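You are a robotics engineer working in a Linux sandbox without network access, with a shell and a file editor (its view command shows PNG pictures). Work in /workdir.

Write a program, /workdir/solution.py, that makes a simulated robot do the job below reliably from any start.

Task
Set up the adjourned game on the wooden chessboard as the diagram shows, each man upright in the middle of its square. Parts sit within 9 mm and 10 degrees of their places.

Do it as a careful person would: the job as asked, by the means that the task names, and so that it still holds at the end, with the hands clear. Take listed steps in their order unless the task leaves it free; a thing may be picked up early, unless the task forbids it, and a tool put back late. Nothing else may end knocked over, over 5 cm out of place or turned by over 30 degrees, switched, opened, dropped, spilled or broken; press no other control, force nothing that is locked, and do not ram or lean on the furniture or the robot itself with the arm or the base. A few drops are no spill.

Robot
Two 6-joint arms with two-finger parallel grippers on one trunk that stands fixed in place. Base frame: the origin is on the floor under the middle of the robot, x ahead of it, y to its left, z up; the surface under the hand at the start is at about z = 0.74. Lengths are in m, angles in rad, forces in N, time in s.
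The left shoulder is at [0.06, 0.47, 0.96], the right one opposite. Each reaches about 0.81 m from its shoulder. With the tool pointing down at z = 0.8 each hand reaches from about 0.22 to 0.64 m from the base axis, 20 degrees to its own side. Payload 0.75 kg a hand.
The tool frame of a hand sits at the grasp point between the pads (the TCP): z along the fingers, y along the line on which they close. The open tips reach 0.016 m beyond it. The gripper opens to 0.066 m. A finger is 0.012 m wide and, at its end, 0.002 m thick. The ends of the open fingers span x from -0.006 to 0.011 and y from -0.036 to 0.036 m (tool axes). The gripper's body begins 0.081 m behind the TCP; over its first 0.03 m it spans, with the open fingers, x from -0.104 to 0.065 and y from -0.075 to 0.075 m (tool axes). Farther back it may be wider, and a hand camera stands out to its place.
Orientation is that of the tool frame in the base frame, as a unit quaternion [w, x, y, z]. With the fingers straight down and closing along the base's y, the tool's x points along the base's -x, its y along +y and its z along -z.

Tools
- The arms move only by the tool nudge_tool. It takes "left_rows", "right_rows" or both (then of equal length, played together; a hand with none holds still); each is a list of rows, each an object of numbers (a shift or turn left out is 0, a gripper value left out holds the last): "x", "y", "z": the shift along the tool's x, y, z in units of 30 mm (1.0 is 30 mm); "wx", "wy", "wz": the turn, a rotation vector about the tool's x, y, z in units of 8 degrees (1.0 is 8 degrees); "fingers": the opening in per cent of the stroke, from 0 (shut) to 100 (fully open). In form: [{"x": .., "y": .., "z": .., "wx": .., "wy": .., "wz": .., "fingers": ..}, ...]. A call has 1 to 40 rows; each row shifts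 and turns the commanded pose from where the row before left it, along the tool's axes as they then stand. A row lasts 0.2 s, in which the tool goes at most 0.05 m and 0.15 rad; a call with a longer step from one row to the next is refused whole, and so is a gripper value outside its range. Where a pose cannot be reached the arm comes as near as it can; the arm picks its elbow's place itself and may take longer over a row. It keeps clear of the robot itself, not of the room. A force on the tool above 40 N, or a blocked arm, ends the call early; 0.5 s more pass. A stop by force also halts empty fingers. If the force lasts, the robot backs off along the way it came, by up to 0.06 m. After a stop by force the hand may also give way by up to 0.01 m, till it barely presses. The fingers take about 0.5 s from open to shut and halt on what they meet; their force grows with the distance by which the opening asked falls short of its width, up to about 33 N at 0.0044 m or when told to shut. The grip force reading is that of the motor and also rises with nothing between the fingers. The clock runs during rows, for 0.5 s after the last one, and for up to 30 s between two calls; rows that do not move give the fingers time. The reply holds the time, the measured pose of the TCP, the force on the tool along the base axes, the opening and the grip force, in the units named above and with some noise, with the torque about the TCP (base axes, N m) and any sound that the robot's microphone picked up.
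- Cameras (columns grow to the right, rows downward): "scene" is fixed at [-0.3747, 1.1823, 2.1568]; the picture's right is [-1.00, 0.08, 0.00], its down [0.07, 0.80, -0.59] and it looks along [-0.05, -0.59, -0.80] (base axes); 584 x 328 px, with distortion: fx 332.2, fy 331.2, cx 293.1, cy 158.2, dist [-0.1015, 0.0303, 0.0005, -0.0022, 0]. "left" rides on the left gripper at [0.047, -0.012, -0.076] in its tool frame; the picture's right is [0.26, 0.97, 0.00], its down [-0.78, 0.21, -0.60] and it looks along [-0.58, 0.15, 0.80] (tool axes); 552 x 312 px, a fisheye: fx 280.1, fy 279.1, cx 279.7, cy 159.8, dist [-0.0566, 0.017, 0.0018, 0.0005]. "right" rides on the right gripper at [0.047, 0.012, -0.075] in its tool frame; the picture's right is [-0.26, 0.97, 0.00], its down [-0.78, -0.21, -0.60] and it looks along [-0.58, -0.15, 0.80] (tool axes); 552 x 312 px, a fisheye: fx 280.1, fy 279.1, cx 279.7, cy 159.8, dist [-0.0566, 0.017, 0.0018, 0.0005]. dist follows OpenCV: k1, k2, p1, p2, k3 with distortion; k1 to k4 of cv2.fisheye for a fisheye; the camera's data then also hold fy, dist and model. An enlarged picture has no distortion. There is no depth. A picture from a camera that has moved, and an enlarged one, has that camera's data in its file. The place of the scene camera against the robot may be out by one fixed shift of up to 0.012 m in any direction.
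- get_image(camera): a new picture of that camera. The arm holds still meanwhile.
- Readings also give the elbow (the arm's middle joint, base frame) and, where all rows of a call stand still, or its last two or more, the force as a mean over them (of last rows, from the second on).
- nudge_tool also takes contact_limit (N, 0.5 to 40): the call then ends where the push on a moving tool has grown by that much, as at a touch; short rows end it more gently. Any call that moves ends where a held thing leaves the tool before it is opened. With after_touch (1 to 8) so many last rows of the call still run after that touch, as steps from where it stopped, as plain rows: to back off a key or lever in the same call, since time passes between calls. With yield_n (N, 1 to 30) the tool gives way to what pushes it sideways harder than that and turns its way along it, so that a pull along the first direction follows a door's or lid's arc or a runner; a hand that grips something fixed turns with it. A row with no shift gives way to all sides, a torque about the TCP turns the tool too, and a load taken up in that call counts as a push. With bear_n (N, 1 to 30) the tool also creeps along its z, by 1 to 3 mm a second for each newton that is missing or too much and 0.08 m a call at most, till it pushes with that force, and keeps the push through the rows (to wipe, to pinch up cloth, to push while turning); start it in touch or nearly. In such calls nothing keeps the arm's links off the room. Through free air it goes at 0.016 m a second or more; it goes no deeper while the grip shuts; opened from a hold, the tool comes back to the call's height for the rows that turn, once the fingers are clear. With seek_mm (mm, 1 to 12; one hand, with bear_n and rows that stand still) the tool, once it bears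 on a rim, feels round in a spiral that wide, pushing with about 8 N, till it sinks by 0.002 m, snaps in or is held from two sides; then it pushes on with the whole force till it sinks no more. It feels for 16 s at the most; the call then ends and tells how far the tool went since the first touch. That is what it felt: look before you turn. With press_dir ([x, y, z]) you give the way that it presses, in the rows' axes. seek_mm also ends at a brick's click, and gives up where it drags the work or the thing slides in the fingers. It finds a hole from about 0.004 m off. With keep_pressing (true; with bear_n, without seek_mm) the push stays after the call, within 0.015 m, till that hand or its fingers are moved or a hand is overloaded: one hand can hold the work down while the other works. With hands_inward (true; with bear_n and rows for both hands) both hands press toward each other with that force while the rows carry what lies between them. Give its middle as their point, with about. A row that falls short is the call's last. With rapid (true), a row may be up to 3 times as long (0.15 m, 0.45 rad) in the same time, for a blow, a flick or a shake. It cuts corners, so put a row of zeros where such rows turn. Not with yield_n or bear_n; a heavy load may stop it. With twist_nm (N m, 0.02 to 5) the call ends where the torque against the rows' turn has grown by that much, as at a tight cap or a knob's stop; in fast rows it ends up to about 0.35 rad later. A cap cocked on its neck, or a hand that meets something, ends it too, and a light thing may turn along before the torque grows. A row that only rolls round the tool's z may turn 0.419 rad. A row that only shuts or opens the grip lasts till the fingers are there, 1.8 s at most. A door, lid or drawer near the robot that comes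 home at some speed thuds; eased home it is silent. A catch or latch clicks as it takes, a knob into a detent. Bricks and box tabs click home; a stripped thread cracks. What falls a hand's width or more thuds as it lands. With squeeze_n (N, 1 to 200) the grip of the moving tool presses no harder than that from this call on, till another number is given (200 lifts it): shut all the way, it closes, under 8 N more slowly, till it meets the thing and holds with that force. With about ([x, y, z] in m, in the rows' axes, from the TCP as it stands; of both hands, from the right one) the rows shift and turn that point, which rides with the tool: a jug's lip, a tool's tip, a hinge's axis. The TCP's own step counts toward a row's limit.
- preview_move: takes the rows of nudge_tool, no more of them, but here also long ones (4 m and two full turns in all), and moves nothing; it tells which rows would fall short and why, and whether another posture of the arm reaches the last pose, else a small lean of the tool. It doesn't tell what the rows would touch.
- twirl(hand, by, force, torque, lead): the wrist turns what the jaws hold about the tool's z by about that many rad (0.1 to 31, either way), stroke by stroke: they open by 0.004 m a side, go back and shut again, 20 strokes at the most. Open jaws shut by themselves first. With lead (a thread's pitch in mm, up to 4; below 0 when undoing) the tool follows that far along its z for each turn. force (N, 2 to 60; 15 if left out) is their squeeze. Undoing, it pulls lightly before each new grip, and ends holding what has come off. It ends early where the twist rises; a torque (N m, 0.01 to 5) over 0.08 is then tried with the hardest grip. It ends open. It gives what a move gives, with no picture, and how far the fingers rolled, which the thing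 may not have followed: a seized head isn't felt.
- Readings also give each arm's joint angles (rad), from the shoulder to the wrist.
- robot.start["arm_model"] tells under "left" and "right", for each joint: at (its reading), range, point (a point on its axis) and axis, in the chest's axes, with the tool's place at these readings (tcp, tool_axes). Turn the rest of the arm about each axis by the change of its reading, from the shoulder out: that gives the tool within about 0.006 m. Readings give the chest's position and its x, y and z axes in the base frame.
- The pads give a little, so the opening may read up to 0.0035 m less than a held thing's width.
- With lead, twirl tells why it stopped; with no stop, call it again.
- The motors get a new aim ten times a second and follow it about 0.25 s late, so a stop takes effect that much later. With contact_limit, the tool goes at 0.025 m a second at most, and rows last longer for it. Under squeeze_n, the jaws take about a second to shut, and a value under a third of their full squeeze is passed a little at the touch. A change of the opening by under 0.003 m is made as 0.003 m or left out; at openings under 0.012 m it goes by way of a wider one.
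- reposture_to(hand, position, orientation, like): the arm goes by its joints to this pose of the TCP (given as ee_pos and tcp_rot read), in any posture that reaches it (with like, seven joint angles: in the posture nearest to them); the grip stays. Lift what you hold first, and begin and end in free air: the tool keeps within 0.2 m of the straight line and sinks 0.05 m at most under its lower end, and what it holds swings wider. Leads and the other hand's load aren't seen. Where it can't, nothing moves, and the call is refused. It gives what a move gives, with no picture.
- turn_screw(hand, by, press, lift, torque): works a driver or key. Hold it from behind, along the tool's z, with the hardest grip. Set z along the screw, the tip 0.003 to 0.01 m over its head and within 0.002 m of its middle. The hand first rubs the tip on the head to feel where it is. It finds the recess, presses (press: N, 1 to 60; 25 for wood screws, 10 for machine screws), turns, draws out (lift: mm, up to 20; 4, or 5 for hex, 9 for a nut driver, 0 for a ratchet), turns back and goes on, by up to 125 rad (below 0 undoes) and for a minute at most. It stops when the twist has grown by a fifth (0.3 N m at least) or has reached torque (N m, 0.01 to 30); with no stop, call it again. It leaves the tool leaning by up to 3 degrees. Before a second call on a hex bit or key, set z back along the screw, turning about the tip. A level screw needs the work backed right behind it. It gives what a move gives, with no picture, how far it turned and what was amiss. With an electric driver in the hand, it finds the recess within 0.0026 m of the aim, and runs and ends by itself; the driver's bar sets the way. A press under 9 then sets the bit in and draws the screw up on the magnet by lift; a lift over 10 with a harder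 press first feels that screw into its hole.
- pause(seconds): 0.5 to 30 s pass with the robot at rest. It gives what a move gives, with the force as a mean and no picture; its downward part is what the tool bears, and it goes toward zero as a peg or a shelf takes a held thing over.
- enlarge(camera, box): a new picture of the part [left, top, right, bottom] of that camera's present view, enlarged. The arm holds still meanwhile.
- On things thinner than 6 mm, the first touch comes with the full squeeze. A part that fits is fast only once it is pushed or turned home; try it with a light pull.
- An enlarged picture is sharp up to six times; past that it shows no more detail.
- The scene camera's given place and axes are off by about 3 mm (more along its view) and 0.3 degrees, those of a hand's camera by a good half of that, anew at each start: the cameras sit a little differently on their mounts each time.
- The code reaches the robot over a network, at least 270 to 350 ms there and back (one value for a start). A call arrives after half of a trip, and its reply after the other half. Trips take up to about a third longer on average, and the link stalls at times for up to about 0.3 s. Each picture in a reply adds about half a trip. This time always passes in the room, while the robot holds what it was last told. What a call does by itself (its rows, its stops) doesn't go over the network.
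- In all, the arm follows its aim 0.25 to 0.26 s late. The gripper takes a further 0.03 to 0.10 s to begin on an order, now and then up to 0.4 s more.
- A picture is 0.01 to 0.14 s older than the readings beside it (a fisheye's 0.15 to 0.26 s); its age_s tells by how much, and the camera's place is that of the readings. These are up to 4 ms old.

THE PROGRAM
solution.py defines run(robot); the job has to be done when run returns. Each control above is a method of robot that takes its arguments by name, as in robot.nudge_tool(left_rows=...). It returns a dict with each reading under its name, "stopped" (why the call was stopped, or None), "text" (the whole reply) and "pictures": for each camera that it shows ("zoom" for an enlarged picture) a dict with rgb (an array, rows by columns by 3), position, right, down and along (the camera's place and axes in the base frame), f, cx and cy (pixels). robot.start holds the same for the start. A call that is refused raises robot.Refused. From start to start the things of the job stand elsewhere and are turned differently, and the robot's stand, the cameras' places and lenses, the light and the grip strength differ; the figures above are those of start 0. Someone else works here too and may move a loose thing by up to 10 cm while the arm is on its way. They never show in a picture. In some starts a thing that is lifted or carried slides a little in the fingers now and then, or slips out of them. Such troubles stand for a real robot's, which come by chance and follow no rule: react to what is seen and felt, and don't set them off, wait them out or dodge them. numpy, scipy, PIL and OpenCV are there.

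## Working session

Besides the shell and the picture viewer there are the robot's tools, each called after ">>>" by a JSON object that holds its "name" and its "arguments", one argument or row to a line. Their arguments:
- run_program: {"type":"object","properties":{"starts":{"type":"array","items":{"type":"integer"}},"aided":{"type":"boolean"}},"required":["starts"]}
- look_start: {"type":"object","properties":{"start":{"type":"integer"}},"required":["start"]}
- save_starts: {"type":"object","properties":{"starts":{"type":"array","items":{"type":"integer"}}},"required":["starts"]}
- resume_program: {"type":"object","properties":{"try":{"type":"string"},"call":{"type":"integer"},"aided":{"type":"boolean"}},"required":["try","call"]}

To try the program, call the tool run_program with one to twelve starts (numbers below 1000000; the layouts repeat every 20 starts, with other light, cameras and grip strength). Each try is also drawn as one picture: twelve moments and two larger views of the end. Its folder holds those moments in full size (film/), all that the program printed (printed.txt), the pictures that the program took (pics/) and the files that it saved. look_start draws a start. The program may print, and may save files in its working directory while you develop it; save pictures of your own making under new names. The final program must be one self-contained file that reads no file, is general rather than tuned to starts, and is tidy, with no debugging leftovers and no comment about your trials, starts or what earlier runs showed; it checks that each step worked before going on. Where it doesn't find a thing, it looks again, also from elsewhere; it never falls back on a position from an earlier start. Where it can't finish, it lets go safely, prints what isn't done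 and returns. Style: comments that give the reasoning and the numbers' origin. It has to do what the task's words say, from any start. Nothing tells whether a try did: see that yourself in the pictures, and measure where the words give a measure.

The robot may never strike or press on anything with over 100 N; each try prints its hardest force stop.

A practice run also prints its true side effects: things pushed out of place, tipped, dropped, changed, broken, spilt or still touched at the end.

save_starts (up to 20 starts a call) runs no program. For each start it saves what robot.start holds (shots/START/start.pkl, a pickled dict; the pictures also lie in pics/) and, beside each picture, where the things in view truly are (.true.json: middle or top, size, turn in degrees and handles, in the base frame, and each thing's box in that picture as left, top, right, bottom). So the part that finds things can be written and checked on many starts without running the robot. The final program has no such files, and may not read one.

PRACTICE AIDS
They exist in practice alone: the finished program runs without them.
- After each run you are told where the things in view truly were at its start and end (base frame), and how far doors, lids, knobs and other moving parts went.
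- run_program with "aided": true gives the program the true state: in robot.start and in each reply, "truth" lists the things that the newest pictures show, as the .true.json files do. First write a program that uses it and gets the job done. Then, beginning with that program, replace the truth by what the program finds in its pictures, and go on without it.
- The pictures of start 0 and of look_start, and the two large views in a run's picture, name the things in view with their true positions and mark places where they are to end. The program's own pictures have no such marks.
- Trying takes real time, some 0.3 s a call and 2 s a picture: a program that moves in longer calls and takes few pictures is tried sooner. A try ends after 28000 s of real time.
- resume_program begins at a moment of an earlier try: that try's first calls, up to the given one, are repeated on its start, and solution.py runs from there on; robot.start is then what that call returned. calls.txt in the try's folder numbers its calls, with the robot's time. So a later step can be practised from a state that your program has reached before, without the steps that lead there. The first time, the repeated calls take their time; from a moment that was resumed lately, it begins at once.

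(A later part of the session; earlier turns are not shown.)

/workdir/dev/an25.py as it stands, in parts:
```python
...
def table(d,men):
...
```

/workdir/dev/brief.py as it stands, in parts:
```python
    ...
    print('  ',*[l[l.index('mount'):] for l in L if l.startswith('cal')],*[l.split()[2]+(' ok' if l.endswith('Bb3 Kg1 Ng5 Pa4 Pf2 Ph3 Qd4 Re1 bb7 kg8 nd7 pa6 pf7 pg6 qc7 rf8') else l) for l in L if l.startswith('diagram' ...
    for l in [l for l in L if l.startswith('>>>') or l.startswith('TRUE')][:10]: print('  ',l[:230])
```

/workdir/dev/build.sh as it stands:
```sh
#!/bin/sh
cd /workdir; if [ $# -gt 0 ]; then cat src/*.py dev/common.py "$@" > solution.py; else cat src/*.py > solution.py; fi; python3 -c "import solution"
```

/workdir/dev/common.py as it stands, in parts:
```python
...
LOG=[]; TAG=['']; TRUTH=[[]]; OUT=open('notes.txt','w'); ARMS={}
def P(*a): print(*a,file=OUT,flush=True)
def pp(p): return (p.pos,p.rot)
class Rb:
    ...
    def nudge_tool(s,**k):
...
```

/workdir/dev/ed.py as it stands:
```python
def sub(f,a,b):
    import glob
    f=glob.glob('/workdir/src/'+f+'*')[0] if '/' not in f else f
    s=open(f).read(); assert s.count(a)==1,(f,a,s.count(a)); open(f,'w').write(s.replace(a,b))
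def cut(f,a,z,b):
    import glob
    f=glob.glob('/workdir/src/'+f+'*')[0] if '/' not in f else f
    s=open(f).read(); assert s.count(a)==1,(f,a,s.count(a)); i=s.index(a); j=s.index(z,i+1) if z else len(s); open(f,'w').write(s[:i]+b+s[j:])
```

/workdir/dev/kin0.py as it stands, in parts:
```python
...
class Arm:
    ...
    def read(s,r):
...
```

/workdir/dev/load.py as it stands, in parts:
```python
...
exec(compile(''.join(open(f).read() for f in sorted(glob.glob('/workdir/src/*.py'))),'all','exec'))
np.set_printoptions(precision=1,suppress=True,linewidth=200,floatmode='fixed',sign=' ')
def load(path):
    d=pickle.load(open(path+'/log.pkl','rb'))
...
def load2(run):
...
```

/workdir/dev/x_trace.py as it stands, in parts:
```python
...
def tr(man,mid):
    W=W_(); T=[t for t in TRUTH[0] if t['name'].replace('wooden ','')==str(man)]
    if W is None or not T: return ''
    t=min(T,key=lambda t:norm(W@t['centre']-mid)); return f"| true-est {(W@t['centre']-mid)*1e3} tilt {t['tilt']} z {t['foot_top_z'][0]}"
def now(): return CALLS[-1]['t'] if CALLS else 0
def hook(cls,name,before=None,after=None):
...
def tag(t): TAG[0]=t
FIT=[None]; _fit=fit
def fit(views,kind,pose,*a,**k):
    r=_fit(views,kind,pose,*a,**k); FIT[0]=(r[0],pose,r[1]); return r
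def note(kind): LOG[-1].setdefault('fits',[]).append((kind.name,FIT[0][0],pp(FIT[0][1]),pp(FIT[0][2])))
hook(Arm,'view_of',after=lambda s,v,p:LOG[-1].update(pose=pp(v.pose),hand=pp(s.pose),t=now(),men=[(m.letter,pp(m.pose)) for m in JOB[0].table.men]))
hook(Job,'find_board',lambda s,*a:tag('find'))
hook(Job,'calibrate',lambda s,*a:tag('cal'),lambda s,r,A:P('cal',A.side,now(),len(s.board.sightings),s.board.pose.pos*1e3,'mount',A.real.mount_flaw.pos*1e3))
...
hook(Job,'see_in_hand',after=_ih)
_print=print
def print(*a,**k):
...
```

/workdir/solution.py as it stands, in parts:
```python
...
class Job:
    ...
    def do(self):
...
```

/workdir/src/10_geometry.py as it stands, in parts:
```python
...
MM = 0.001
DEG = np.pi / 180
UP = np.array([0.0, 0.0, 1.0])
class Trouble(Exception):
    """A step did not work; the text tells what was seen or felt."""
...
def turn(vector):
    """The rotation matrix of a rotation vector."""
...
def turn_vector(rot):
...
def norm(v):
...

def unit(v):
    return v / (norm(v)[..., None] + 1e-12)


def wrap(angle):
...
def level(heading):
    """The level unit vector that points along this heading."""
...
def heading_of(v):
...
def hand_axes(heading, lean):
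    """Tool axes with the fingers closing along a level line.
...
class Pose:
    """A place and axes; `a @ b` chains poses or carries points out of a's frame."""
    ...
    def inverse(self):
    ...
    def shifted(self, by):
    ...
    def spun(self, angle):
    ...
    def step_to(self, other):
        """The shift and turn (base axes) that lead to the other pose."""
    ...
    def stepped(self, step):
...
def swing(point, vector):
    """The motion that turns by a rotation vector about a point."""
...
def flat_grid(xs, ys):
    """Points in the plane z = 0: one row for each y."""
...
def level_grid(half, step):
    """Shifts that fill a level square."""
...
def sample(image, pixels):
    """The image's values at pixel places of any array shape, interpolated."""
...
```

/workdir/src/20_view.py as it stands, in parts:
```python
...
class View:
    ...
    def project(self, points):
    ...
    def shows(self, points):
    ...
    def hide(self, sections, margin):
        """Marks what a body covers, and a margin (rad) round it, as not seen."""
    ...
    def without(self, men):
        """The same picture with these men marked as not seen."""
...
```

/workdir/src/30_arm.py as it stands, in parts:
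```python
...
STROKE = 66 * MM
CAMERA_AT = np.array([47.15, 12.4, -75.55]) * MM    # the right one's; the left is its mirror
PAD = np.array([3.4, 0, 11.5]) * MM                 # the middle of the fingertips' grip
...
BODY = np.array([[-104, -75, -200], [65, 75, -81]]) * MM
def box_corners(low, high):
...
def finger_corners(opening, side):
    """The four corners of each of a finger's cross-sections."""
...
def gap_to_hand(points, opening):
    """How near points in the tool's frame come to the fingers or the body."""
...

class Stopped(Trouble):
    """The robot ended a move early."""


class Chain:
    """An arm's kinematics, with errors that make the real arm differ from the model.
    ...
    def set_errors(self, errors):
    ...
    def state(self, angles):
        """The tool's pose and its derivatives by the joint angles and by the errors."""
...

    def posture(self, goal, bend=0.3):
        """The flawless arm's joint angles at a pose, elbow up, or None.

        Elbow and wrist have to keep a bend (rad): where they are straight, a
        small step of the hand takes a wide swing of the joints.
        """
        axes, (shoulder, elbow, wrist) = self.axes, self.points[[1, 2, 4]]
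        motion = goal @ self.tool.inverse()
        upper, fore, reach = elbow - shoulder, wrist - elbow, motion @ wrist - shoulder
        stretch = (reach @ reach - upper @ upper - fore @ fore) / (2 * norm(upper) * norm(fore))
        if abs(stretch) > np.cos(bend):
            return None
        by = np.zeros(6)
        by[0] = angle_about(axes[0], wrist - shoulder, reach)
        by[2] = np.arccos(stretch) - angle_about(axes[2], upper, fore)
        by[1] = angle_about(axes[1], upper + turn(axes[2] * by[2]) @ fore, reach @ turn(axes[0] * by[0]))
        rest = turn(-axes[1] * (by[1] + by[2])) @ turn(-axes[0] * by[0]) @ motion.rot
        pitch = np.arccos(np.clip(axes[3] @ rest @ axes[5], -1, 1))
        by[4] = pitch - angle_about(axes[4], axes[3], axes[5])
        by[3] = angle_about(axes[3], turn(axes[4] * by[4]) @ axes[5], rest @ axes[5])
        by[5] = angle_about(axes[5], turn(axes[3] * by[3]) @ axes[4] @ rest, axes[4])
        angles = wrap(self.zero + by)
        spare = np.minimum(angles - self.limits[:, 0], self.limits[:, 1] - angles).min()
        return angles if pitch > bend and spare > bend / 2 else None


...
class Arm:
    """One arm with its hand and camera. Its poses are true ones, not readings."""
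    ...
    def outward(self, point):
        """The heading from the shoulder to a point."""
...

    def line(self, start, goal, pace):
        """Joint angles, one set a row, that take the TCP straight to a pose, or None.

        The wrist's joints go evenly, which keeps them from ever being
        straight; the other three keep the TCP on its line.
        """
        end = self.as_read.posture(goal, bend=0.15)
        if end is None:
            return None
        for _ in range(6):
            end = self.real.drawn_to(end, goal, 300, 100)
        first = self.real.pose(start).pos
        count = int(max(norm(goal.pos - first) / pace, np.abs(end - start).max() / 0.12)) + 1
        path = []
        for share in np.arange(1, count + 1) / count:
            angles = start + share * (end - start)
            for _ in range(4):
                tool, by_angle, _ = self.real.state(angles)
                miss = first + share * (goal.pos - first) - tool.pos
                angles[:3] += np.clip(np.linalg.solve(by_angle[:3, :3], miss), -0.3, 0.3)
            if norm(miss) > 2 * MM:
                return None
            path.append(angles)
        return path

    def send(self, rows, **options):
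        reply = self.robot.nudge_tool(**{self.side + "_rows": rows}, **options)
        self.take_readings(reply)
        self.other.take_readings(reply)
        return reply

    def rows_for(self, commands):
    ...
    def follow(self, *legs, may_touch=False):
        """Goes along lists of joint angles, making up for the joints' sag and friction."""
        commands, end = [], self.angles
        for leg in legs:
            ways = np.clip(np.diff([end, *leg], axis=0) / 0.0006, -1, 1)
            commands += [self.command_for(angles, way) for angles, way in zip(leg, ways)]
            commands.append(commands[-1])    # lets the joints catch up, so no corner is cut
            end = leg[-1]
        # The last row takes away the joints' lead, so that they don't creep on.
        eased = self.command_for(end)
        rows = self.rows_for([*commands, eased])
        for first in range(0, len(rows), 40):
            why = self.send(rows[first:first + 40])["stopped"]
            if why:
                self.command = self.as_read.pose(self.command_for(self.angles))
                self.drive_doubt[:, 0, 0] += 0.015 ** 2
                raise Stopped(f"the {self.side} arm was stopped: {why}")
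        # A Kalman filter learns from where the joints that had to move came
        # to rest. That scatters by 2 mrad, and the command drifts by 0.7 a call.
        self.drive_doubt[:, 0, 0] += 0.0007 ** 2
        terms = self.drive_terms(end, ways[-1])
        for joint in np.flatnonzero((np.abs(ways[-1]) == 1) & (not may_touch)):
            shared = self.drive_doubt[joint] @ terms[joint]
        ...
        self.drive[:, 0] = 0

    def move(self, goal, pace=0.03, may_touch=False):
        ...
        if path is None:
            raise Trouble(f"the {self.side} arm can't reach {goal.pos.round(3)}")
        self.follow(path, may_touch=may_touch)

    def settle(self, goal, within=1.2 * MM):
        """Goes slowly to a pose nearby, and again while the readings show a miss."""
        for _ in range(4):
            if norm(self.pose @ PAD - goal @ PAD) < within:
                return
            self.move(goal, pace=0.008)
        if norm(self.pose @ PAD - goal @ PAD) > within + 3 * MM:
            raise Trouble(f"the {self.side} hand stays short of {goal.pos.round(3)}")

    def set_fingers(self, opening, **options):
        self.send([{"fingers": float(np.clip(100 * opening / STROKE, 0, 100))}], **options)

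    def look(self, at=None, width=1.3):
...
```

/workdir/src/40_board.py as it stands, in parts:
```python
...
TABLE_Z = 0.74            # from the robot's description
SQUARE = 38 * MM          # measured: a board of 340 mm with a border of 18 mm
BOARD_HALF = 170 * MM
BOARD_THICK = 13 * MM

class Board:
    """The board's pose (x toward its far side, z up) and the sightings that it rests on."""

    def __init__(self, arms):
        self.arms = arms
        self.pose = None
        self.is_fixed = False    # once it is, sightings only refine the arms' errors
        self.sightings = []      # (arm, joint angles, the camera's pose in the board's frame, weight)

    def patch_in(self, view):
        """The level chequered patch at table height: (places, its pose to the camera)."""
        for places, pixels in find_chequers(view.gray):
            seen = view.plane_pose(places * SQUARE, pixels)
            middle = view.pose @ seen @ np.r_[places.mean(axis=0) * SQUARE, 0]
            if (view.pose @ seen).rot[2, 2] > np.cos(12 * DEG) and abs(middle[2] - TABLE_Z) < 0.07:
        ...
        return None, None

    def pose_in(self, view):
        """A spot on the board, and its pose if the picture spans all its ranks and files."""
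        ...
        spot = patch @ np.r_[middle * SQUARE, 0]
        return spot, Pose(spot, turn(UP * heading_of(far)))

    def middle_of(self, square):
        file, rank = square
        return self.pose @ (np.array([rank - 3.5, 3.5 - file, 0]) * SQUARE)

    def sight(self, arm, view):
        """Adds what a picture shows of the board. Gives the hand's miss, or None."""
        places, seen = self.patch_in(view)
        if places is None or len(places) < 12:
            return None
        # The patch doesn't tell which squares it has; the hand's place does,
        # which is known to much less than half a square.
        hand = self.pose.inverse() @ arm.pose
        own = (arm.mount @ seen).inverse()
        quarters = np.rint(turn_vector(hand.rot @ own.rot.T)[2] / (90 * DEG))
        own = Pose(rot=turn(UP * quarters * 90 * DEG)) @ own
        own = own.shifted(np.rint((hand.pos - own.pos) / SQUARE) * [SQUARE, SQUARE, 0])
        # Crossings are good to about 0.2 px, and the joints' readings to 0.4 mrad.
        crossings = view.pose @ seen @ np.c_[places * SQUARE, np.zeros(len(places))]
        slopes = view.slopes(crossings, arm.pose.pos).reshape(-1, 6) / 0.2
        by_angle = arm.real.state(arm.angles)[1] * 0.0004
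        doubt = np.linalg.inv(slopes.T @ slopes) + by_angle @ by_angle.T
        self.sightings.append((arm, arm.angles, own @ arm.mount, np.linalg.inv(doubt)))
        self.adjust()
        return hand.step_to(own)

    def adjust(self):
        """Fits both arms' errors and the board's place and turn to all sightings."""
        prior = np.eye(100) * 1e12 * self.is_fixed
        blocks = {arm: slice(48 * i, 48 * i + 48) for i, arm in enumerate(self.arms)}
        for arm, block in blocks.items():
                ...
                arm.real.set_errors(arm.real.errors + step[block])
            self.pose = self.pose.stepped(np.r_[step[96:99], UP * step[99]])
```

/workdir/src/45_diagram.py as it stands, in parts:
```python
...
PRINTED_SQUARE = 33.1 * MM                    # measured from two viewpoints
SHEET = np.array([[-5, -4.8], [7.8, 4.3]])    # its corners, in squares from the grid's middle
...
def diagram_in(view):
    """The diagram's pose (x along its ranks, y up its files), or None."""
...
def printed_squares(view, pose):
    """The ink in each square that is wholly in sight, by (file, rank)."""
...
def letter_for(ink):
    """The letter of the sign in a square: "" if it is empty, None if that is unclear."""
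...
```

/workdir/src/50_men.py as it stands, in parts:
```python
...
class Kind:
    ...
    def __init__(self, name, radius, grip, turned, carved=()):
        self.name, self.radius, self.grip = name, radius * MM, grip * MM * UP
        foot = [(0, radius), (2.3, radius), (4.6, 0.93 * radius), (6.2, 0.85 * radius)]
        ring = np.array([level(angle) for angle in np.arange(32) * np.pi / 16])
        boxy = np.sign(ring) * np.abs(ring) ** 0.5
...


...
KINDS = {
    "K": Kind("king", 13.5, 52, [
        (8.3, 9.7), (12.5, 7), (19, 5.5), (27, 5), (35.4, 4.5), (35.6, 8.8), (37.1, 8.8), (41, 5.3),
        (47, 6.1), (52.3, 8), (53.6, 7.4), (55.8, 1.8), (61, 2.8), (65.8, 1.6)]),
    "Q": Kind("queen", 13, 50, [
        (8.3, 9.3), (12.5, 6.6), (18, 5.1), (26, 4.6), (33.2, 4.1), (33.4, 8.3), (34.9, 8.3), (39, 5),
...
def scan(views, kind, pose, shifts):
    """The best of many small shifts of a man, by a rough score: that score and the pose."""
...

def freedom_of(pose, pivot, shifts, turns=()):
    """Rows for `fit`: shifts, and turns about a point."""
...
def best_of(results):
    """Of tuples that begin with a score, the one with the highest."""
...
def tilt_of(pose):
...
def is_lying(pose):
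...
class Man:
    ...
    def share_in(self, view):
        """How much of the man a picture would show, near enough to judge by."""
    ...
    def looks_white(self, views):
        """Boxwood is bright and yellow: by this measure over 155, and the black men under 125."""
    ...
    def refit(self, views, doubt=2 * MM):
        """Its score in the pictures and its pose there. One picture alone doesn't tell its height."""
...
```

View /workdir/out/a.png

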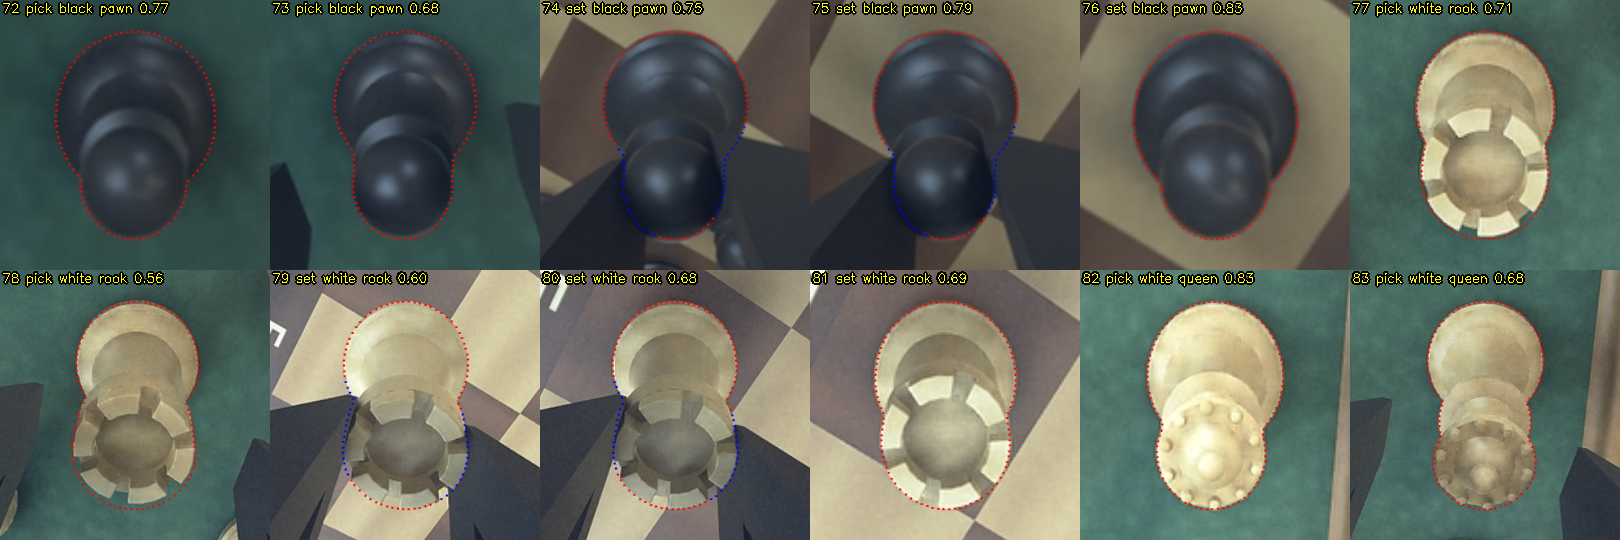

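```bash
cd /workdir && python3 - <<'E'
exec(open('/workdir/dev/ed.py').read())
sub('50','''        foot = [(0, radius), (2.3, radius), (4.6, 0.93 * radius), (6.2, 0.85 * radius)]
''','''        foot = [(1.2, radius), (3.2, radius), (5.3, 0.93 * radius), (6.8, 0.85 * radius)]    # over a felt
''')
sub('50','''def freedom_of(''','''def freedom_of(''')
sub('30','''        reply = self.robot.nudge_tool(**{self.side + "_rows": rows}, **options)
''','''        try:
            reply = self.robot.nudge_tool(**{self.side + "_rows": rows}, **options)
        except self.robot.Refused as why:
            return {"stopped": f"refused: {why}"}
''')
cut('30','    def settle(','    def set_fingers(','''    def settle(self, goal, within=1.2 * MM):
        """Goes slowly to a pose nearby, and again while the readings show a miss.

        A joint that sticks may jump past, so each try asks a little less.
        """
        for attempt in range(9):
            if norm(self.pose @ PAD - goal @ PAD) < within + attempt * 0.2 * MM:
                return
            self.move(goal, pace=0.008)
        raise Trouble(f"the {self.side} hand stays short of {goal.pos.round(3)}")

''')
sub('30','''class Stopped(Trouble):
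    """The robot ended a move early."""


''','')
sub('30','raise Stopped(','raise Trouble(')
cut('40','class Board:','    def patch_in(','''class Board:
    """The board's pose (x toward rank 8, z up) and the sightings that it rests on."""

    def __init__(self, arms):
        self.arms = arms
        self.pose = None
        self.has_moved = False
        self.sightings = []    # (arm, joint angles, the camera's pose in the board's frame, weight)

    def middle_of(self, square):
        file, rank = square
        return self.pose @ (np.array([rank - 3.5, 3.5 - file, 0]) * SQUARE)

''')
cut('40','''        return spot, Pose(spot, turn(UP * heading_of(far)))
''','    def adjust(','''        return spot, Pose(spot, turn(UP * heading_of(far)))

    def camera_in(self, view, pose):
        """By a picture of the board, which is at about this pose: the camera's pose in
        the board's frame, and the crossings in sight.
        """
        places, seen = self.patch_in(view)
        if places is None or len(places) < 12:
            return None, None
        # The patch doesn't tell which squares it has; the rough pose does.
        rough, camera = pose.inverse() @ view.pose, seen.inverse()
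        quarters = np.rint(turn_vector(rough.rot @ camera.rot.T)[2] / (90 * DEG))
        camera = Pose().spun(quarters * 90 * DEG) @ camera
        camera = camera.shifted(np.rint((rough.pos - camera.pos) / SQUARE) * [SQUARE, SQUARE, 0])
        return camera, view.pose @ seen @ np.c_[places * SQUARE, np.zeros(len(places))]

    def sight(self, arm, view, pose):
        """Calibrates with a picture of the board at about this pose; tells if it was of use."""
        camera, crossings = self.camera_in(view, pose)
        if camera is None:
            return False
        # Crossings are good to about 0.2 px, and the joints' readings to 0.4 mrad.
        slopes = view.slopes(crossings, arm.pose.pos).reshape(-1, 6) / 0.2
        by_angle = arm.real.state(arm.angles)[1] * 0.0004
        doubt = np.linalg.inv(slopes.T @ slopes) + by_angle @ by_angle.T
        self.sightings.append((arm, arm.angles, camera, np.linalg.inv(doubt)))
        self.adjust()
        view.pose = self.pose @ camera
        return True

''')
sub('40','np.eye(100) * 1e12 * self.is_fixed','np.zeros((100, 100))')
sub('40','''            self.pose = self.pose.stepped(np.r_[step[96:99], UP * step[99]])
''','''            self.pose = self.pose.stepped(np.r_[step[96:99], UP * step[99]])

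    def find_first_rank(self, views):
        """Turns the pose so that a1 is dark and the border's figures run from 1 to 8."""
        def grays(*spots):
            patches = self.pose @ (np.array(spots)[:, None] * SQUARE + level_grid(7 * MM, 0.5 * MM))
            return [sample(view.gray, view.project(patches)) for view in views if view.shows(patches).all()]

        def paint(x):    # a 1 covers about 0.14 of its patch, an 8 about 0.24
            shares = []
            for gray, in grays((x, 4.24, 0)) + grays((x, -4.24, 0)):
                ground, figure = np.percentile(gray, [20, 98])
                if figure > 1.3 * ground:
                    shares.append(np.mean(gray > (ground + figure) / 2))
            return np.median([*shares, 0.19])

        pairs = [pair for k in range(-3, 4) for pair in grays((k - 0.5, 0.5 - k, 0), (k + 0.5, 0.5 - k, 0))]
        if sum(np.sign(like_a1.mean() - beside.mean()) for like_a1, beside in pairs) > 0:
            self.pose = self.pose.spun(90 * DEG)
        if paint(-3.5) > paint(3.5) + 0.04:
            self.pose = self.pose.spun(180 * DEG)

    def align(self, view):
        """Sets a picture's pose right by the board, and notes if the board has been moved.

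        The squares' edges are then left out, as they would pass for outlines.
        """
        camera, crossings = self.camera_in(view, self.pose)
        if camera is not None:
            seen = self.pose @ camera
            if norm((seen @ view.pose.inverse() @ crossings - crossings)[:, :2]).mean() > 5 * MM:
                self.has_moved = True
                return view
            # A calibrated arm knows its camera's pose to 0.7 mm and 0.15 degrees.
            slopes = view.slopes(crossings, view.pose.pos).reshape(-1, 6) / 0.2
            by_board, by_arm = slopes.T @ slopes, np.diag(np.repeat([0.7 * MM, 0.15 * DEG], 3) ** -2)
            view.pose = view.pose.stepped(np.linalg.solve(by_board + by_arm, by_board @ view.pose.step_to(seen)))
        for offset in [*np.arange(-4, 5) * SQUARE, -BOARD_HALF, BOARD_HALF]:
            line = flat_grid([offset], np.linspace(-BOARD_HALF, BOARD_HALF, 12))
            for pose in (self.pose, self.pose.spun(90 * DEG)):
                view.hide(pose @ line, margin=0.003)
        return view
''')
E
cat > src/55_table.py <<'E'
# ---------------------------------------------------------------------------
# What stands on the table
# ---------------------------------------------------------------------------

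FELT_DEPTH = 8 * MM     # measured: a tray's floor lies this far below the board's top
# The front edge of the platform that bears the arms, measured in pictures.
PLATFORM = flat_grid([0.125, 0.145, 0.165], np.arange(-0.6, 0.6, 0.01)).reshape(-1, 3) + UP * 0.83
SEARCH_RADIUS = 0.16    # takes in a whole tray
# In his true place a man scores from 0.4 (white on a light square) to 0.9;
# wood grain, rims and shadows score up to 0.3.
SEEN = 0.34
STANDING = {letter: kind.standing for letter, kind in KINDS.items()}


class Table:
    """The men that have been seen, and what else the hands must keep off."""

    def __init__(self, board):
        self.board = board
        self.position = {}    # the diagram's letters by (file, rank)
        self.men = []
        self.fixtures = PLATFORM
        self.phantoms = []    # places where a man seemed to be, and wasn't

    @property
    def top(self):
        return TABLE_Z + BOARD_THICK if self.board.pose is None else self.board.pose.pos[2]

    @property
    def missing(self):
        return collections.Counter(self.position.values()) - collections.Counter(m.letter for m in self.men)

    def others(self, man):
        return [other for other in self.men if other is not man]

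    def man_on(self, square, within):
        """The man that belongs on a square if he stands this near its middle, else None."""
        return next((man for man in self.men
                     if man.letter == self.position[square] and not is_lying(man.pose)
                     and apart(man.pose.pos, self.board.middle_of(square)) < within), None)

    def gap(self, hand, opening, man=None):
        """How near a hand at this pose comes to anything but the man that it deals with."""
        near = [other.points for other in self.others(man) if norm(other.pose.pos - hand.pos) < 0.25]
        return min(gap_to_hand(hand.inverse() @ np.concatenate([self.fixtures, *near]), opening),
                   (hand @ box_corners(*BODY))[:, 2].min() - self.top)

    def room_at(self, spot, man):
        """How far a spot is from the other men, seen from above."""
        return min((apart(other.points, spot).min() for other in self.others(man)), default=1)

    def floors(self, spot, doubt):
        """Where a man may rest below a spot: on the board, else in a tray or on the table."""
        place = np.r_[spot[:2], self.top]
        beyond = np.abs(self.board.pose.inverse() @ place).max() - BOARD_HALF
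        depths = [0] if beyond < doubt else []
        depths += [FELT_DEPTH, BOARD_THICK] if beyond > -doubt else []
        return [place - UP * depth for depth in depths]

    def guesses(self, views, spot, radius, stances):
        """Unknown men whose outlines roughly fit the pictures. `stances` has poses to try, by letter."""
        views = [view.without(self.men) for view in views]
        tiles, shifts = level_grid(radius, 40 * MM), level_grid(20 * MM, 2 * MM)
        found = []
        for tile in spot + tiles[norm(tiles) < radius]:
            for place, (letter, poses) in itertools.product(self.floors(tile, 20 * MM), stances.items()):
                showing = [view for view in views if view.shows(place + 1.5 * shifts[::7]).any()]
                if len(showing) >= min(len(views), 2):
                    score, pose = best_of(scan(showing, KINDS[letter], pose.shifted(place), shifts)
                                          for pose in poses)
                    found.append((score, Man(letter, pose)))
        found.sort(key=lambda guess: -guess[0])
        return [man for score, man in found[:120] if score > SEEN + 0.1]    # rough scores are higher

    def doubt_about(self, man):
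        return 0.1 * sum(apart(man.middle, place) < 5 * MM for place in self.phantoms)

    def admit(self, views, guesses, known=()):
        """Takes in the best fitting man again and again; the edges that he explains are used up."""
        queue = [(np.inf, None, man) for man in [*known, *guesses]]
        rest = [view.without(self.men) for view in views]
        while queue:
            queue.sort(key=lambda entry: entry[0])
            _, judged_at, man = queue.pop()
            if judged_at == len(self.men):
                if not is_lying(man.pose):
                    man.pose.pos = min(self.floors(man.pose.pos, MM), key=lambda p: norm(p - man.pose.pos))
                self.men.append(man)
                rest = [view.without([man]) for view in rest]
            elif man in known or sum(man.share_in(view) for view in rest) > 1.1:
                score, man.pose = man.refit(rest)
                if man not in known:
                    man.letter = man.letter.upper() if man.looks_white(views) else man.letter.lower()
                # It speaks for a man that he was there before, and against him that he is one too many.
                score += 0.06 * (man in known) - 0.12 * (man.letter not in self.missing) - self.doubt_about(man)
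                if score > SEEN:
                    queue.append((score, len(self.men), man))

    def find_standing(self, views, spot):
        """Brings the list of men up to date round a spot."""
        known = [man for man in self.men if apart(man.middle, spot) < SEARCH_RADIUS
                 and sum(man.share_in(view.without(self.others(man))) for view in views) > 1.5]
        self.men = [man for man in self.men if man not in known]
        self.admit(views, self.guesses(views, spot, SEARCH_RADIUS, STANDING), known)

    def find_fallen(self, views, spot):
        """Looks for the missing men as lying, unless so many miss that a tray must be elsewhere."""
        if self.missing.total() < 6:
            stances = {letter.upper(): KINDS[letter.upper()].lying for letter in self.missing}
            self.admit(views, self.guesses(views, spot, SEARCH_RADIUS, stances))

    def check_room(self, view, spot):
        """Makes sure that nobody has put a man close to where the hand is about to go down."""
        rest = view.without(self.men)
        for man in self.guesses([view], spot, 40 * MM, STANDING):
            if man.share_in(rest) > 0.4 and man.refit([rest])[0] - self.doubt_about(man) > SEEN + 0.14:
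                self.phantoms.append(man.middle)
                raise Trouble(f"something seems to stand at {man.pose.pos.round(3)}")


E
cat > src/60_plan.py <<'E'
# ---------------------------------------------------------------------------
# Planning: which arm holds a man how
# ---------------------------------------------------------------------------

CLEAR_HEIGHT = 78 * MM    # over the board: a king's height and 12 mm
HEADINGS = np.arange(24) * 15 * DEG
# Leaning adds up to 0.17 m of reach; beyond these leans the hand's body meets the table.
LEANS = np.array([-50, -45, -40, -35, -30, -15, 0, 10, 20, 30, 35, 40, 44, 48, 52, 56, 60]) * DEG
RELAY_EFFORT = 3          # setting down on the way counts like leaning by 37 degrees

# `grip` is the hand's pose in the man's frame, `goal` the man's pose at the end.
Carry = collections.namedtuple("Carry", "effort man arm grip opening goal")


def hand_at(point, heading, lean):
    """The hand's pose with its pads at a point."""
    rot = hand_axes(heading, lean)
    return Pose(point - rot @ PAD, rot)


def backed_off(hand):
    """The pose 60 mm back, from which the camera sees a whole man beyond the fingertips.

    A leaning hand goes up at 55 degrees at least, else its wrist would straighten.
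    """
    back = -hand.rot[:, 2]
    return hand.shifted(60 * MM * unit(np.r_[back[:2], max(back[2], 1.4 * norm(back[:2]))]))


def width_in(kind, grip):
    """How wide a man is between the fingertips."""
    touched = kind.sections[np.abs(kind.sections[:, 0, 2] - (grip @ PAD)[2]) < 4.5 * MM]
    return np.ptp(touched @ grip.rot[:, 1])


def easiest(plans):
    return min(filter(None, plans), key=lambda plan: plan.effort, default=None)


class Planner:
    """Plans for one man as things stand; the open fingers are `slack` wider than he is."""

    def __init__(self, arms, table, man, slack, failed):
        self.arms, self.table, self.man, self.kind = arms, table, man, man.kind
        self.slack = slack
        self.failed = failed    # poses of the hand at which something went wrong

    def effort(self, arm, hand, opening):
        """How awkward it is to grip or let go at this pose; infinite if it can't be done."""
        backed, lifted = backed_off(hand), hand.shifted(UP * (CLEAR_HEIGHT + FELT_DEPTH))
        twist = wrap(heading_of(hand.rot[:, 1]) - 90 * DEG - arm.outward(hand.pos))
        if abs(twist) > 160 * DEG or not all(map(arm.reaches, (lifted, hand, backed))):
            return np.inf
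        gap = min(self.table.gap(pose, opening, self.man) for pose in (hand, backed))
        if gap < self.slack / 5:
            return np.inf
        stretched = not all(arm.reaches(pose, bend=0.5) for pose in (lifted, hand))
        failures = sum(norm(hand.step_to(pose) * [20, 20, 20, 1, 1, 1]) < 0.6 for pose in self.failed)
        lean = np.pi - tilt_of(hand)
        return (norm([lean / (30 * DEG), twist / (120 * DEG), 8 * MM / gap]) ** 2 + stretched + 3 * failures)

    def awkwardness(self, spin):
        """A knight's flat head is best held by its cheeks, else by nose and mane, never askew."""
        skew = np.abs(wrap(4 * spin)) / 4
        flat = np.where(skew < 20 * DEG, 2 * skew + 2 * np.sin(spin) ** 2, np.inf)
        return 0 * spin if self.kind.is_round else flat

    def grips(self, arm, pose, point):
        """The ways to grip the man, at this pose, by a point on his axis: carries without a goal."""
        grips = []
        for spin, lean in itertools.product(HEADINGS, LEANS):
            closing = pose.spun(spin).rot[:, 1]
            if abs(closing[2]) < 0.13 and self.awkwardness(spin) < np.inf:
                hand = hand_at(pose @ point, heading_of(closing) - 90 * DEG, lean)
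                if is_lying(pose):    # a head lies 6 to 9 mm high; the tips reach 6.5 mm below the pads
                    hand = hand.shifted(UP * 1.5 * MM)
                grip = pose.inverse() @ hand
                opening = width_in(self.kind, grip) + self.slack
                effort = self.effort(arm, hand, opening) + self.awkwardness(spin)
                if effort < np.inf:
                    grips.append(Carry(effort, self.man, arm, grip, opening, None))
        return grips

    def settings(self, arm, spot):
        """The effort to stand the man on a spot, or take him from it, by heading and lean."""
        opening = width_in(self.kind, hand_at(self.kind.grip, 90 * DEG, 0)) + self.slack
        return np.array([[self.effort(arm, hand_at(spot + self.kind.grip, heading, lean), opening)
                          for lean in LEANS] for heading in HEADINGS])

    def stood_up(self, carry, spot, settings, to_go):
        """A grip with its easiest goal on a spot. `to_go` is the effort left, by the way he then faces."""
        spin = heading_of(carry.grip.rot[:, 1]) - 90 * DEG
        fingers = carry.grip.rot[:, 2]
        # Let go within 12 degrees of upright, a man rights himself.
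        tilts = np.abs(LEANS - np.arctan2(fingers @ level(spin), -fingers[2]))
        efforts = (settings + np.roll(to_go, round(spin / HEADINGS[1]))[:, None]
                   + np.where(tilts < 12 * DEG, 0.7 * tilts / DEG, np.inf))
        if efforts.min() == np.inf:
            return None
        heading, lean = np.unravel_index(efforts.argmin(), efforts.shape)
        goal = Pose(spot, hand_axes(HEADINGS[heading], LEANS[lean]) @ carry.grip.rot.T)
        return carry._replace(effort=carry.effort + efforts.min(), goal=goal)

    def onward(self, here, there, to_go):
        """One arm's least effort to carry him between two spots, by the way he faces at the first."""
        efforts = [np.roll(here, -k, axis=0) + (there + np.roll(to_go, k)[:, None]).min(axis=0)
                   + self.awkwardness(spin) for k, spin in enumerate(HEADINGS)]
        return np.min(efforts, axis=(0, 2))

    def free_spots(self, room):
        spots = self.table.board.pose @ level_grid(3.75 * SQUARE, 1.5 * SQUARE)
        return [spot for spot in spots if self.table.room_at(spot, self.man) > room]

    def plan(self, target, facing):
        """The first carry on the easiest way to a target, or None."""
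        def from_pose(pose):
            return easiest(self.stood_up(carry, spot, settings[arm], to_go)
                           for arm in self.arms for carry in self.grips(arm, pose, self.kind.grip)
                           for spot, settings, to_go in stations)

        last = {arm: self.settings(arm, target) for arm in self.arms}
        least = np.min(list(last.values()))
        if least == np.inf or self.table.room_at(target, self.man) < self.kind.radius + 2 * MM:
            return None
        # Where it costs little, a knight is set to face the opponent.
        at_target = 0.2 * np.abs(wrap(HEADINGS - facing)) * (not self.kind.is_round)
        stations = [(target, last, at_target)]
        direct = from_pose(self.man.pose)
        if direct and direct.effort < least + RELAY_EFFORT:
            return direct
        # Stood on a free spot, he can go to the other hand, or be gripped at another lean.
        for spot in self.free_spots(35 * MM):
            settings = {arm: self.settings(arm, spot) for arm in self.arms}
            to_go = np.min([self.onward(settings[arm], last[arm], at_target) for arm in self.arms], axis=0)
            stations.append((spot, settings, to_go + RELAY_EFFORT))
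        best = from_pose(self.man.pose)
        if is_lying(self.man.pose):
            return easiest([best, self.laid_anew(from_pose)])
        return best

    def laid_anew(self, from_pose):
        """The carry that lays a fallen man where he is easiest to stand up, or None."""
        pose = self.man.pose
        grips = [carry for arm in self.arms for point in (self.kind.grip, UP * 3 * MM)
                 for carry in self.grips(arm, pose, point)]
        flat = min(self.kind.lying, key=lambda stance: norm(stance.step_to(pose)[3:]))
        best = None
        for spot, heading in itertools.product(self.free_spots(55 * MM) if grips else (), HEADINGS[::2]):
            goal = Pose().spun(heading) @ flat
            goal = goal.shifted(spot - goal @ self.kind.middle * [1, 1, 0])
            first = easiest(carry._replace(effort=carry.effort + RELAY_EFFORT
                                           + self.effort(carry.arm, goal @ carry.grip, carry.opening))
                            for carry in grips)
            second = from_pose(goal) if first.effort < np.inf else None
            if second:
                best = easiest([best, first._replace(effort=first.effort + second.effort, goal=goal)])
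        return best


E
cat > src/65_body.py <<'E'
# ---------------------------------------------------------------------------
# Getting about, and looking
# ---------------------------------------------------------------------------

NO_LOAD = np.zeros((0, 3))
HAND_CORNERS = np.r_[box_corners(*BODY), finger_corners(STROKE, 1)[-1], finger_corners(STROKE, -1)[-1]]


def aimed_at(spot, heading, lean, distance):
    """The hand's pose from which its camera sees a spot between the fingertips."""
    rot = hand_axes(heading, lean)
    sight = CAMERA_AT * [1, 0, 1] + distance * turn([0, -27 * DEG, 0]) @ UP
    return Pose(spot - rot @ sight, rot)


class Pilot:
    """Takes the hands about, one at a time, above all men wherever they may be by now."""

    def __init__(self, table):
        self.table = table

    def too_low_by(self, hand, load):
        return max(self.table.top + CLEAR_HEIGHT - (hand @ np.r_[HAND_CORNERS, load])[:, 2].min(), 0)

    def raised(self, hand, load=NO_LOAD):
        return hand.shifted(UP * self.too_low_by(hand, load))

    def is_clear(self, arm, leg, load):
        return all(self.too_low_by(hand, load) < 6 * MM and self.table.gap(hand, arm.opening) > 4 * MM
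                   for hand in map(arm.real.pose, leg))

    def route(self, arm, goal, load=NO_LOAD):
        """Legs that go up, across and down, or None."""
        start, end = self.raised(arm.pose, load), self.raised(goal, load)
        up = [start] if start.pos[2] > arm.pose.pos[2] + 3 * MM else []
        down = [goal] if end.pos[2] > goal.pos[2] + MM else []
        heading = arm.outward((start.pos + end.pos) / 2)
        drawn_in = Pose(arm.shoulder + 0.38 * level(heading), hand_axes(heading, 0))
        for across in ([end], [drawn_in, end]):
            legs = []
            for pose in up + across + down:
                leg = arm.line(legs[-1][-1] if legs else arm.angles, pose, 0.035 if pose in across else 0.02)
                if leg is None or pose in across and not self.is_clear(arm, leg, load):
                    break
                legs.append(leg)
            else:
                return legs
        return None

    def travel(self, arm, goal, load=NO_LOAD):
        legs = self.route(arm, goal, load)
        if legs is None:
            raise Trouble(f"the {arm.side} arm has no clear way to {goal.pos.round(3)}")
        arm.follow(*legs)

    def park(self, arm):
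        """Takes a hand up in front of its shoulder, out of the other's way."""
        rest = Pose(arm.shoulder * [1, 1.05, 1] + [0.27, 0, 0.06], hand_axes(0, 0))
        if norm(arm.pose.pos - rest.pos) > 0.04:
            self.travel(arm, rest)

    def visit(self, arm, *poses):
        """Takes the open hand to the first of these poses that it can reach; tells if it did."""
        for pose in poses:
            if arm.reaches(pose) and self.table.gap(pose, STROKE) > 20 * MM:
                self.park(arm.other)
                legs = self.route(arm, pose)
                if legs:
                    arm.follow(*legs)
                    if arm.opening < STROKE - 3 * MM:
                        arm.set_fingers(STROKE)
                    return True
        return False


class Scout:
    """Finds the board, the diagram and the men with the hands' cameras."""

    def __init__(self, arms, table, pilot):
        self.arms, self.table, self.board, self.pilot = arms, table, table.board, pilot
        self.given_up = collections.Counter()    # men that were looked for everywhere

    def by_distance(self, spot):
        return sorted(self.arms, key=lambda arm: apart(arm.shoulder, spot))

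    def find_board(self, arm):
        """Looks till one picture spans all the board's ranks and files: its pose, and that picture."""
        spots = itertools.cycle(flat_grid([0.4, 0.55, 0.3], [0, -0.2, 0.2]).reshape(-1, 3))
        spot = self.board.pose.pos if self.board.pose else None
        for attempt in range(15):
            spot = next(spots) if spot is None else spot
            heading = arm.outward(spot)
            out = min(apart(spot, arm.shoulder) - 0.18, 0.48) - 0.03 * (attempt % 3)
            place = arm.shoulder + out * level(heading + (0, 10, -10, 20, -20)[attempt % 5] * DEG)
            place[2] = TABLE_Z + 0.3
            self.pilot.visit(arm, Pose(place, hand_axes(heading_of(spot - place), 10 * DEG)))
            view = arm.look(width=1.5)
            spot, pose = self.board.pose_in(view)
            if pose:
                return pose, view
        raise Trouble("the wooden board was not found")

    def calibrate(self, arm):
        """Sights the board from poses that differ in every joint, which tells the arm's errors."""
        pose, view = self.find_board(arm)
        self.board.pose = self.board.pose or pose
        self.board.sight(arm, view, pose)
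        views = []
        heading, out = arm.outward(pose.pos), apart(pose.pos, arm.shoulder)
        for back, side, up, twist, lean in [
                (0.16, 0, 0.22, 0, 0), (0.07, 0.14, 0.2, -80, -8), (0.1, 0.1, 0.14, -45, 0),
                (0.2, 0.12, 0.13, -35, 15), (0.22, 0, 0.13, 0, 30), (0.2, -0.12, 0.2, 40, 5),
                (0.08, -0.14, 0.13, 75, 0), (0.02, 0, 0.15, 0, -25), (0.1, 0, 0.12, 0, 8)]:
            places = [self.board.pose.pos + turn(UP * heading) @ [-max(back, out - reach), side, up]
                      for reach in (0.54, 0.46)]
            axes = hand_axes(heading + twist * DEG, lean * DEG)
            if self.pilot.visit(arm, *(Pose(place, axes) for place in places)):
                view = arm.look()
                if self.board.sight(arm, view, self.board.pose):
                    views.append(view)
        if len(views) < 3:
            raise Trouble(f"the {arm.side} camera saw too little of the board")
        return views

    def read_diagram(self, arm):
        """Reads the position off the sheet, till each square's reading leads by two pictures."""
        votes = {square: collections.Counter() for square in itertools.product(range(8), repeat=2)}
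        sheet, unread = None, list(votes)
        # Till the sheet is found, the view swings ever wider from straight across the board.
        for attempt, swung in enumerate([0, -20, 20, 0, -40, 40, -10, 10, -60, 60, 0, -30, 30, -80, 80]):
            place = self.board.pose.pos + [-0.04, (0.1, 0.04, 0.16, 0.22)[attempt % 4], 0.26 - attempt % 3 * 0.03]
            place += max(apart(place, arm.shoulder) - 0.62, 0) * -level(arm.outward(place))
            if sheet is None:
                spot = place + 0.35 * level(swung * DEG) - UP * 0.12
            else:
                spot = sheet @ np.r_[(np.mean(unread, axis=0) - 3.5) * PRINTED_SQUARE / 2, 0]
            if self.pilot.visit(arm, Pose(place, hand_axes(heading_of(spot - place), 38 * DEG))):
                view = arm.look(spot, width=0.8)
                seen = diagram_in(view)
                sheet = seen or sheet
                for square, ink in printed_squares(view, seen).items() if seen else ():
                    votes[square].update({letter_for(ink)} - {None})
            unread = [square for square, count in votes.items()
                      if 2 * max(count.values(), default=0) - count.total() < 2]
            if not unread:
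                letters = {square: max(count, key=count.get) for square, count in votes.items()}
                self.table.position = {square: letter for square, letter in letters.items() if letter}
                paper = flat_grid(*np.linspace(*SHEET, 20).T).reshape(-1, 3) * PRINTED_SQUARE
                self.table.fixtures = np.r_[PLATFORM, sheet @ paper]
                return
        raise Trouble("the diagram could not be read")

    def views_of(self, spot):
        """Pictures of a spot from up to four sides; the farther arm helps if the nearer can't."""
        views = []
        for arm in self.by_distance(spot):
            for twist in (-75, -25, 25, 75) if len(views) < 3 else ():
                poses = [aimed_at(spot, arm.outward(spot) + share * twist * DEG, lean * DEG, distance)
                         for share in (1, 0.6) for lean, distance in [(5, 0.26), (20, 0.29), (-10, 0.26)]]
                if self.pilot.visit(arm, *poses):
                    views.append(self.board.align(arm.look(spot, width=1.05)))
        return views

    def survey(self, *spots):
        shots = [(self.views_of(spot), spot) for spot in (np.r_[spot[:2], self.table.top] for spot in spots)]
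        for find in (self.table.find_standing, self.table.find_fallen):
            for views, spot in shots:
                if len(views) > 1:
                    find(views, spot)

    def look_round(self, *spots):
        """Takes stock round these spots, and ever farther from them while a man is missing."""
        self.survey(*spots)
        others = self.board.pose.pos + flat_grid([-0.15, 0.02, 0.19], np.arange(-2, 3) * 0.2).reshape(-1, 3)
        for spot in sorted(others, key=lambda other: apart(np.array(spots), other).min()):
            if not self.table.missing - self.given_up:
                return
            self.survey(spot)
        self.given_up = self.table.missing

    def follow_board(self):
        """Finds the board again after it was moved; the men on it have gone along."""
        pose, _ = self.find_board(self.by_distance(self.board.pose.pos)[0])
        pose.pos[2] = self.table.top
        for man in self.table.men:
            on_board = self.board.pose.inverse() @ man.pose
            if np.abs(on_board.pos).max() < BOARD_HALF:
                man.pose = pose @ on_board
        self.board.pose, self.board.has_moved = pose, False


E
cat > src/70_job.py <<'E'
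# ---------------------------------------------------------------------------
# Moving one man
# ---------------------------------------------------------------------------

class Move:
    """Carries out a plan, checking each step in a picture."""

    def __init__(self, plan, table, pilot):
        self.plan, self.table, self.pilot = plan, table, pilot
        self.arm, self.man, self.kind = plan.arm, plan.man, plan.man.kind
        self.held = None    # the man's pose in the tool's frame, while the hand has him

    def look(self, at):
        return self.table.board.align(self.arm.look(at, width=0.9))

    def locate(self, doubt):
        """Checks in a new picture that the man is about where he should be, and notes just where."""
        view = self.look(self.man.middle)
        score, pose = self.man.refit([view.without(self.table.others(self.man))], doubt)
        if score < SEEN - 0.04:
            self.table.phantoms.append(self.man.middle)
            raise Trouble(f"the {self.man} is not seen at {self.man.pose.pos.round(3)}")
        self.man.pose = pose
        return view

    def see_in_hand(self):
        """Notes how the man sits in the fingers now, as he may have slid."""
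        view, hand = self.look(self.arm.pose @ self.held @ self.kind.middle), self.arm.pose
        pose, (x, y, z) = hand @ self.held, hand.rot.T
        turns = [2 * DEG * x, 6 * DEG * y] + [10 * DEG * pose.rot[:, 2]] * (not self.kind.is_round)
        freedom = freedom_of(pose, hand @ PAD, [2 * MM * x, MM * y, 2 * MM * z], turns)
        score, seen = fit([view], self.kind, pose, freedom, reach=3 * MM)
        if score < SEEN + 0.08:    # he may have swung far about the pads
            swung = [swing(hand @ PAD, y * angle * DEG) @ pose for angle in range(-90, 91, 10)]
            score, seen = best_of(fit([view], self.kind, start, freedom, reach=3 * MM) for start in swung)
        if score > SEEN:
            self.held = hand.inverse() @ seen
        return view.without([Man(self.man.letter, hand @ self.held)])

    def pick_up(self):
        arm, man, grip = self.arm, self.man, self.plan.grip
        self.pilot.park(arm.other)
        self.pilot.travel(arm, backed_off(man.pose @ grip))
        arm.set_fingers(self.plan.opening)
        self.table.check_room(self.locate(doubt=4 * MM), man.pose @ grip @ PAD)
        arm.settle(man.pose @ grip)
        self.locate(doubt=2 * MM)
        arm.settle(man.pose @ grip, within=1.8 * MM)
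        arm.set_fingers(0, squeeze_n=15)    # a hundred times a man's weight
        # The pads give, so the opening reads up to 3.5 mm less than the man's width.
        if abs(arm.opening + 1 * MM - width_in(self.kind, grip)) > 4 * MM:
            self.table.phantoms.append(man.middle)
            raise Trouble(f"the fingers shut to {arm.opening / MM:.0f} mm, which doesn't fit the {man}")
        self.held = arm.pose.inverse() @ man.pose
        self.table.men.remove(man)

    def resting(self, goal):
        """The hand's pose that rests the man at his goal; if he has swung, it rights him where it can."""
        planned = goal @ self.plan.grip
        axis = (planned @ self.held).rot[:, 2]
        righting = unit(np.cross(axis, goal.rot[:, 2])) * np.arccos(min(axis @ goal.rot[:, 2], 1))
        for share in (1, 0.7, 0.4, 0):
            rot = turn(share * righting) @ planned.rot @ self.held.rot
            on_rim = 0 if is_lying(goal) else self.kind.radius * norm(rot[:2, 2])
            hand = Pose(goal.pos + UP * on_rim, rot) @ self.held.inverse()
            if ((1 - share) * norm(righting) < 15 * DEG and self.arm.reaches(hand, bend=0.2)
                    and self.table.gap(hand, self.plan.opening) > MM):
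                return hand
        raise Trouble(f"the {self.man} has turned too far in the fingers")

    def bring_over(self, goal):
        load = self.held @ self.kind.points
        self.pilot.travel(self.arm, self.pilot.raised(self.resting(goal), load), load)

    def set_down(self, goal):
        arm = self.arm
        arm.move(self.resting(goal).shifted(UP * 14 * MM), pace=0.015)
        self.see_in_hand()
        hand = self.resting(goal)
        for _ in range(3):
            arm.settle(hand.shifted(UP * 6 * MM), within=1.5 * MM)
            arm.move(hand, pace=0.004, may_touch=True)
            if norm(arm.pose @ self.held.pos - hand @ self.held.pos) < 3 * MM:
                break
        self.man.pose = goal if is_lying(goal) else Pose(goal.pos).spun(heading_of((hand @ self.held).rot[:, 0]))
        self.table.men.append(self.man)
        self.let_go()

    def let_go(self):
        self.held = None
        self.arm.set_fingers(self.plan.opening)
        if self.pilot.too_low_by(self.arm.pose, NO_LOAD) > 10 * MM:
            self.arm.move(backed_off(self.arm.pose), pace=0.015)

    def make(self):
        self.pick_up()
        self.bring_over(self.plan.goal)
        self.table.check_room(self.see_in_hand(), self.plan.goal.pos)
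        if self.table.board.has_moved:
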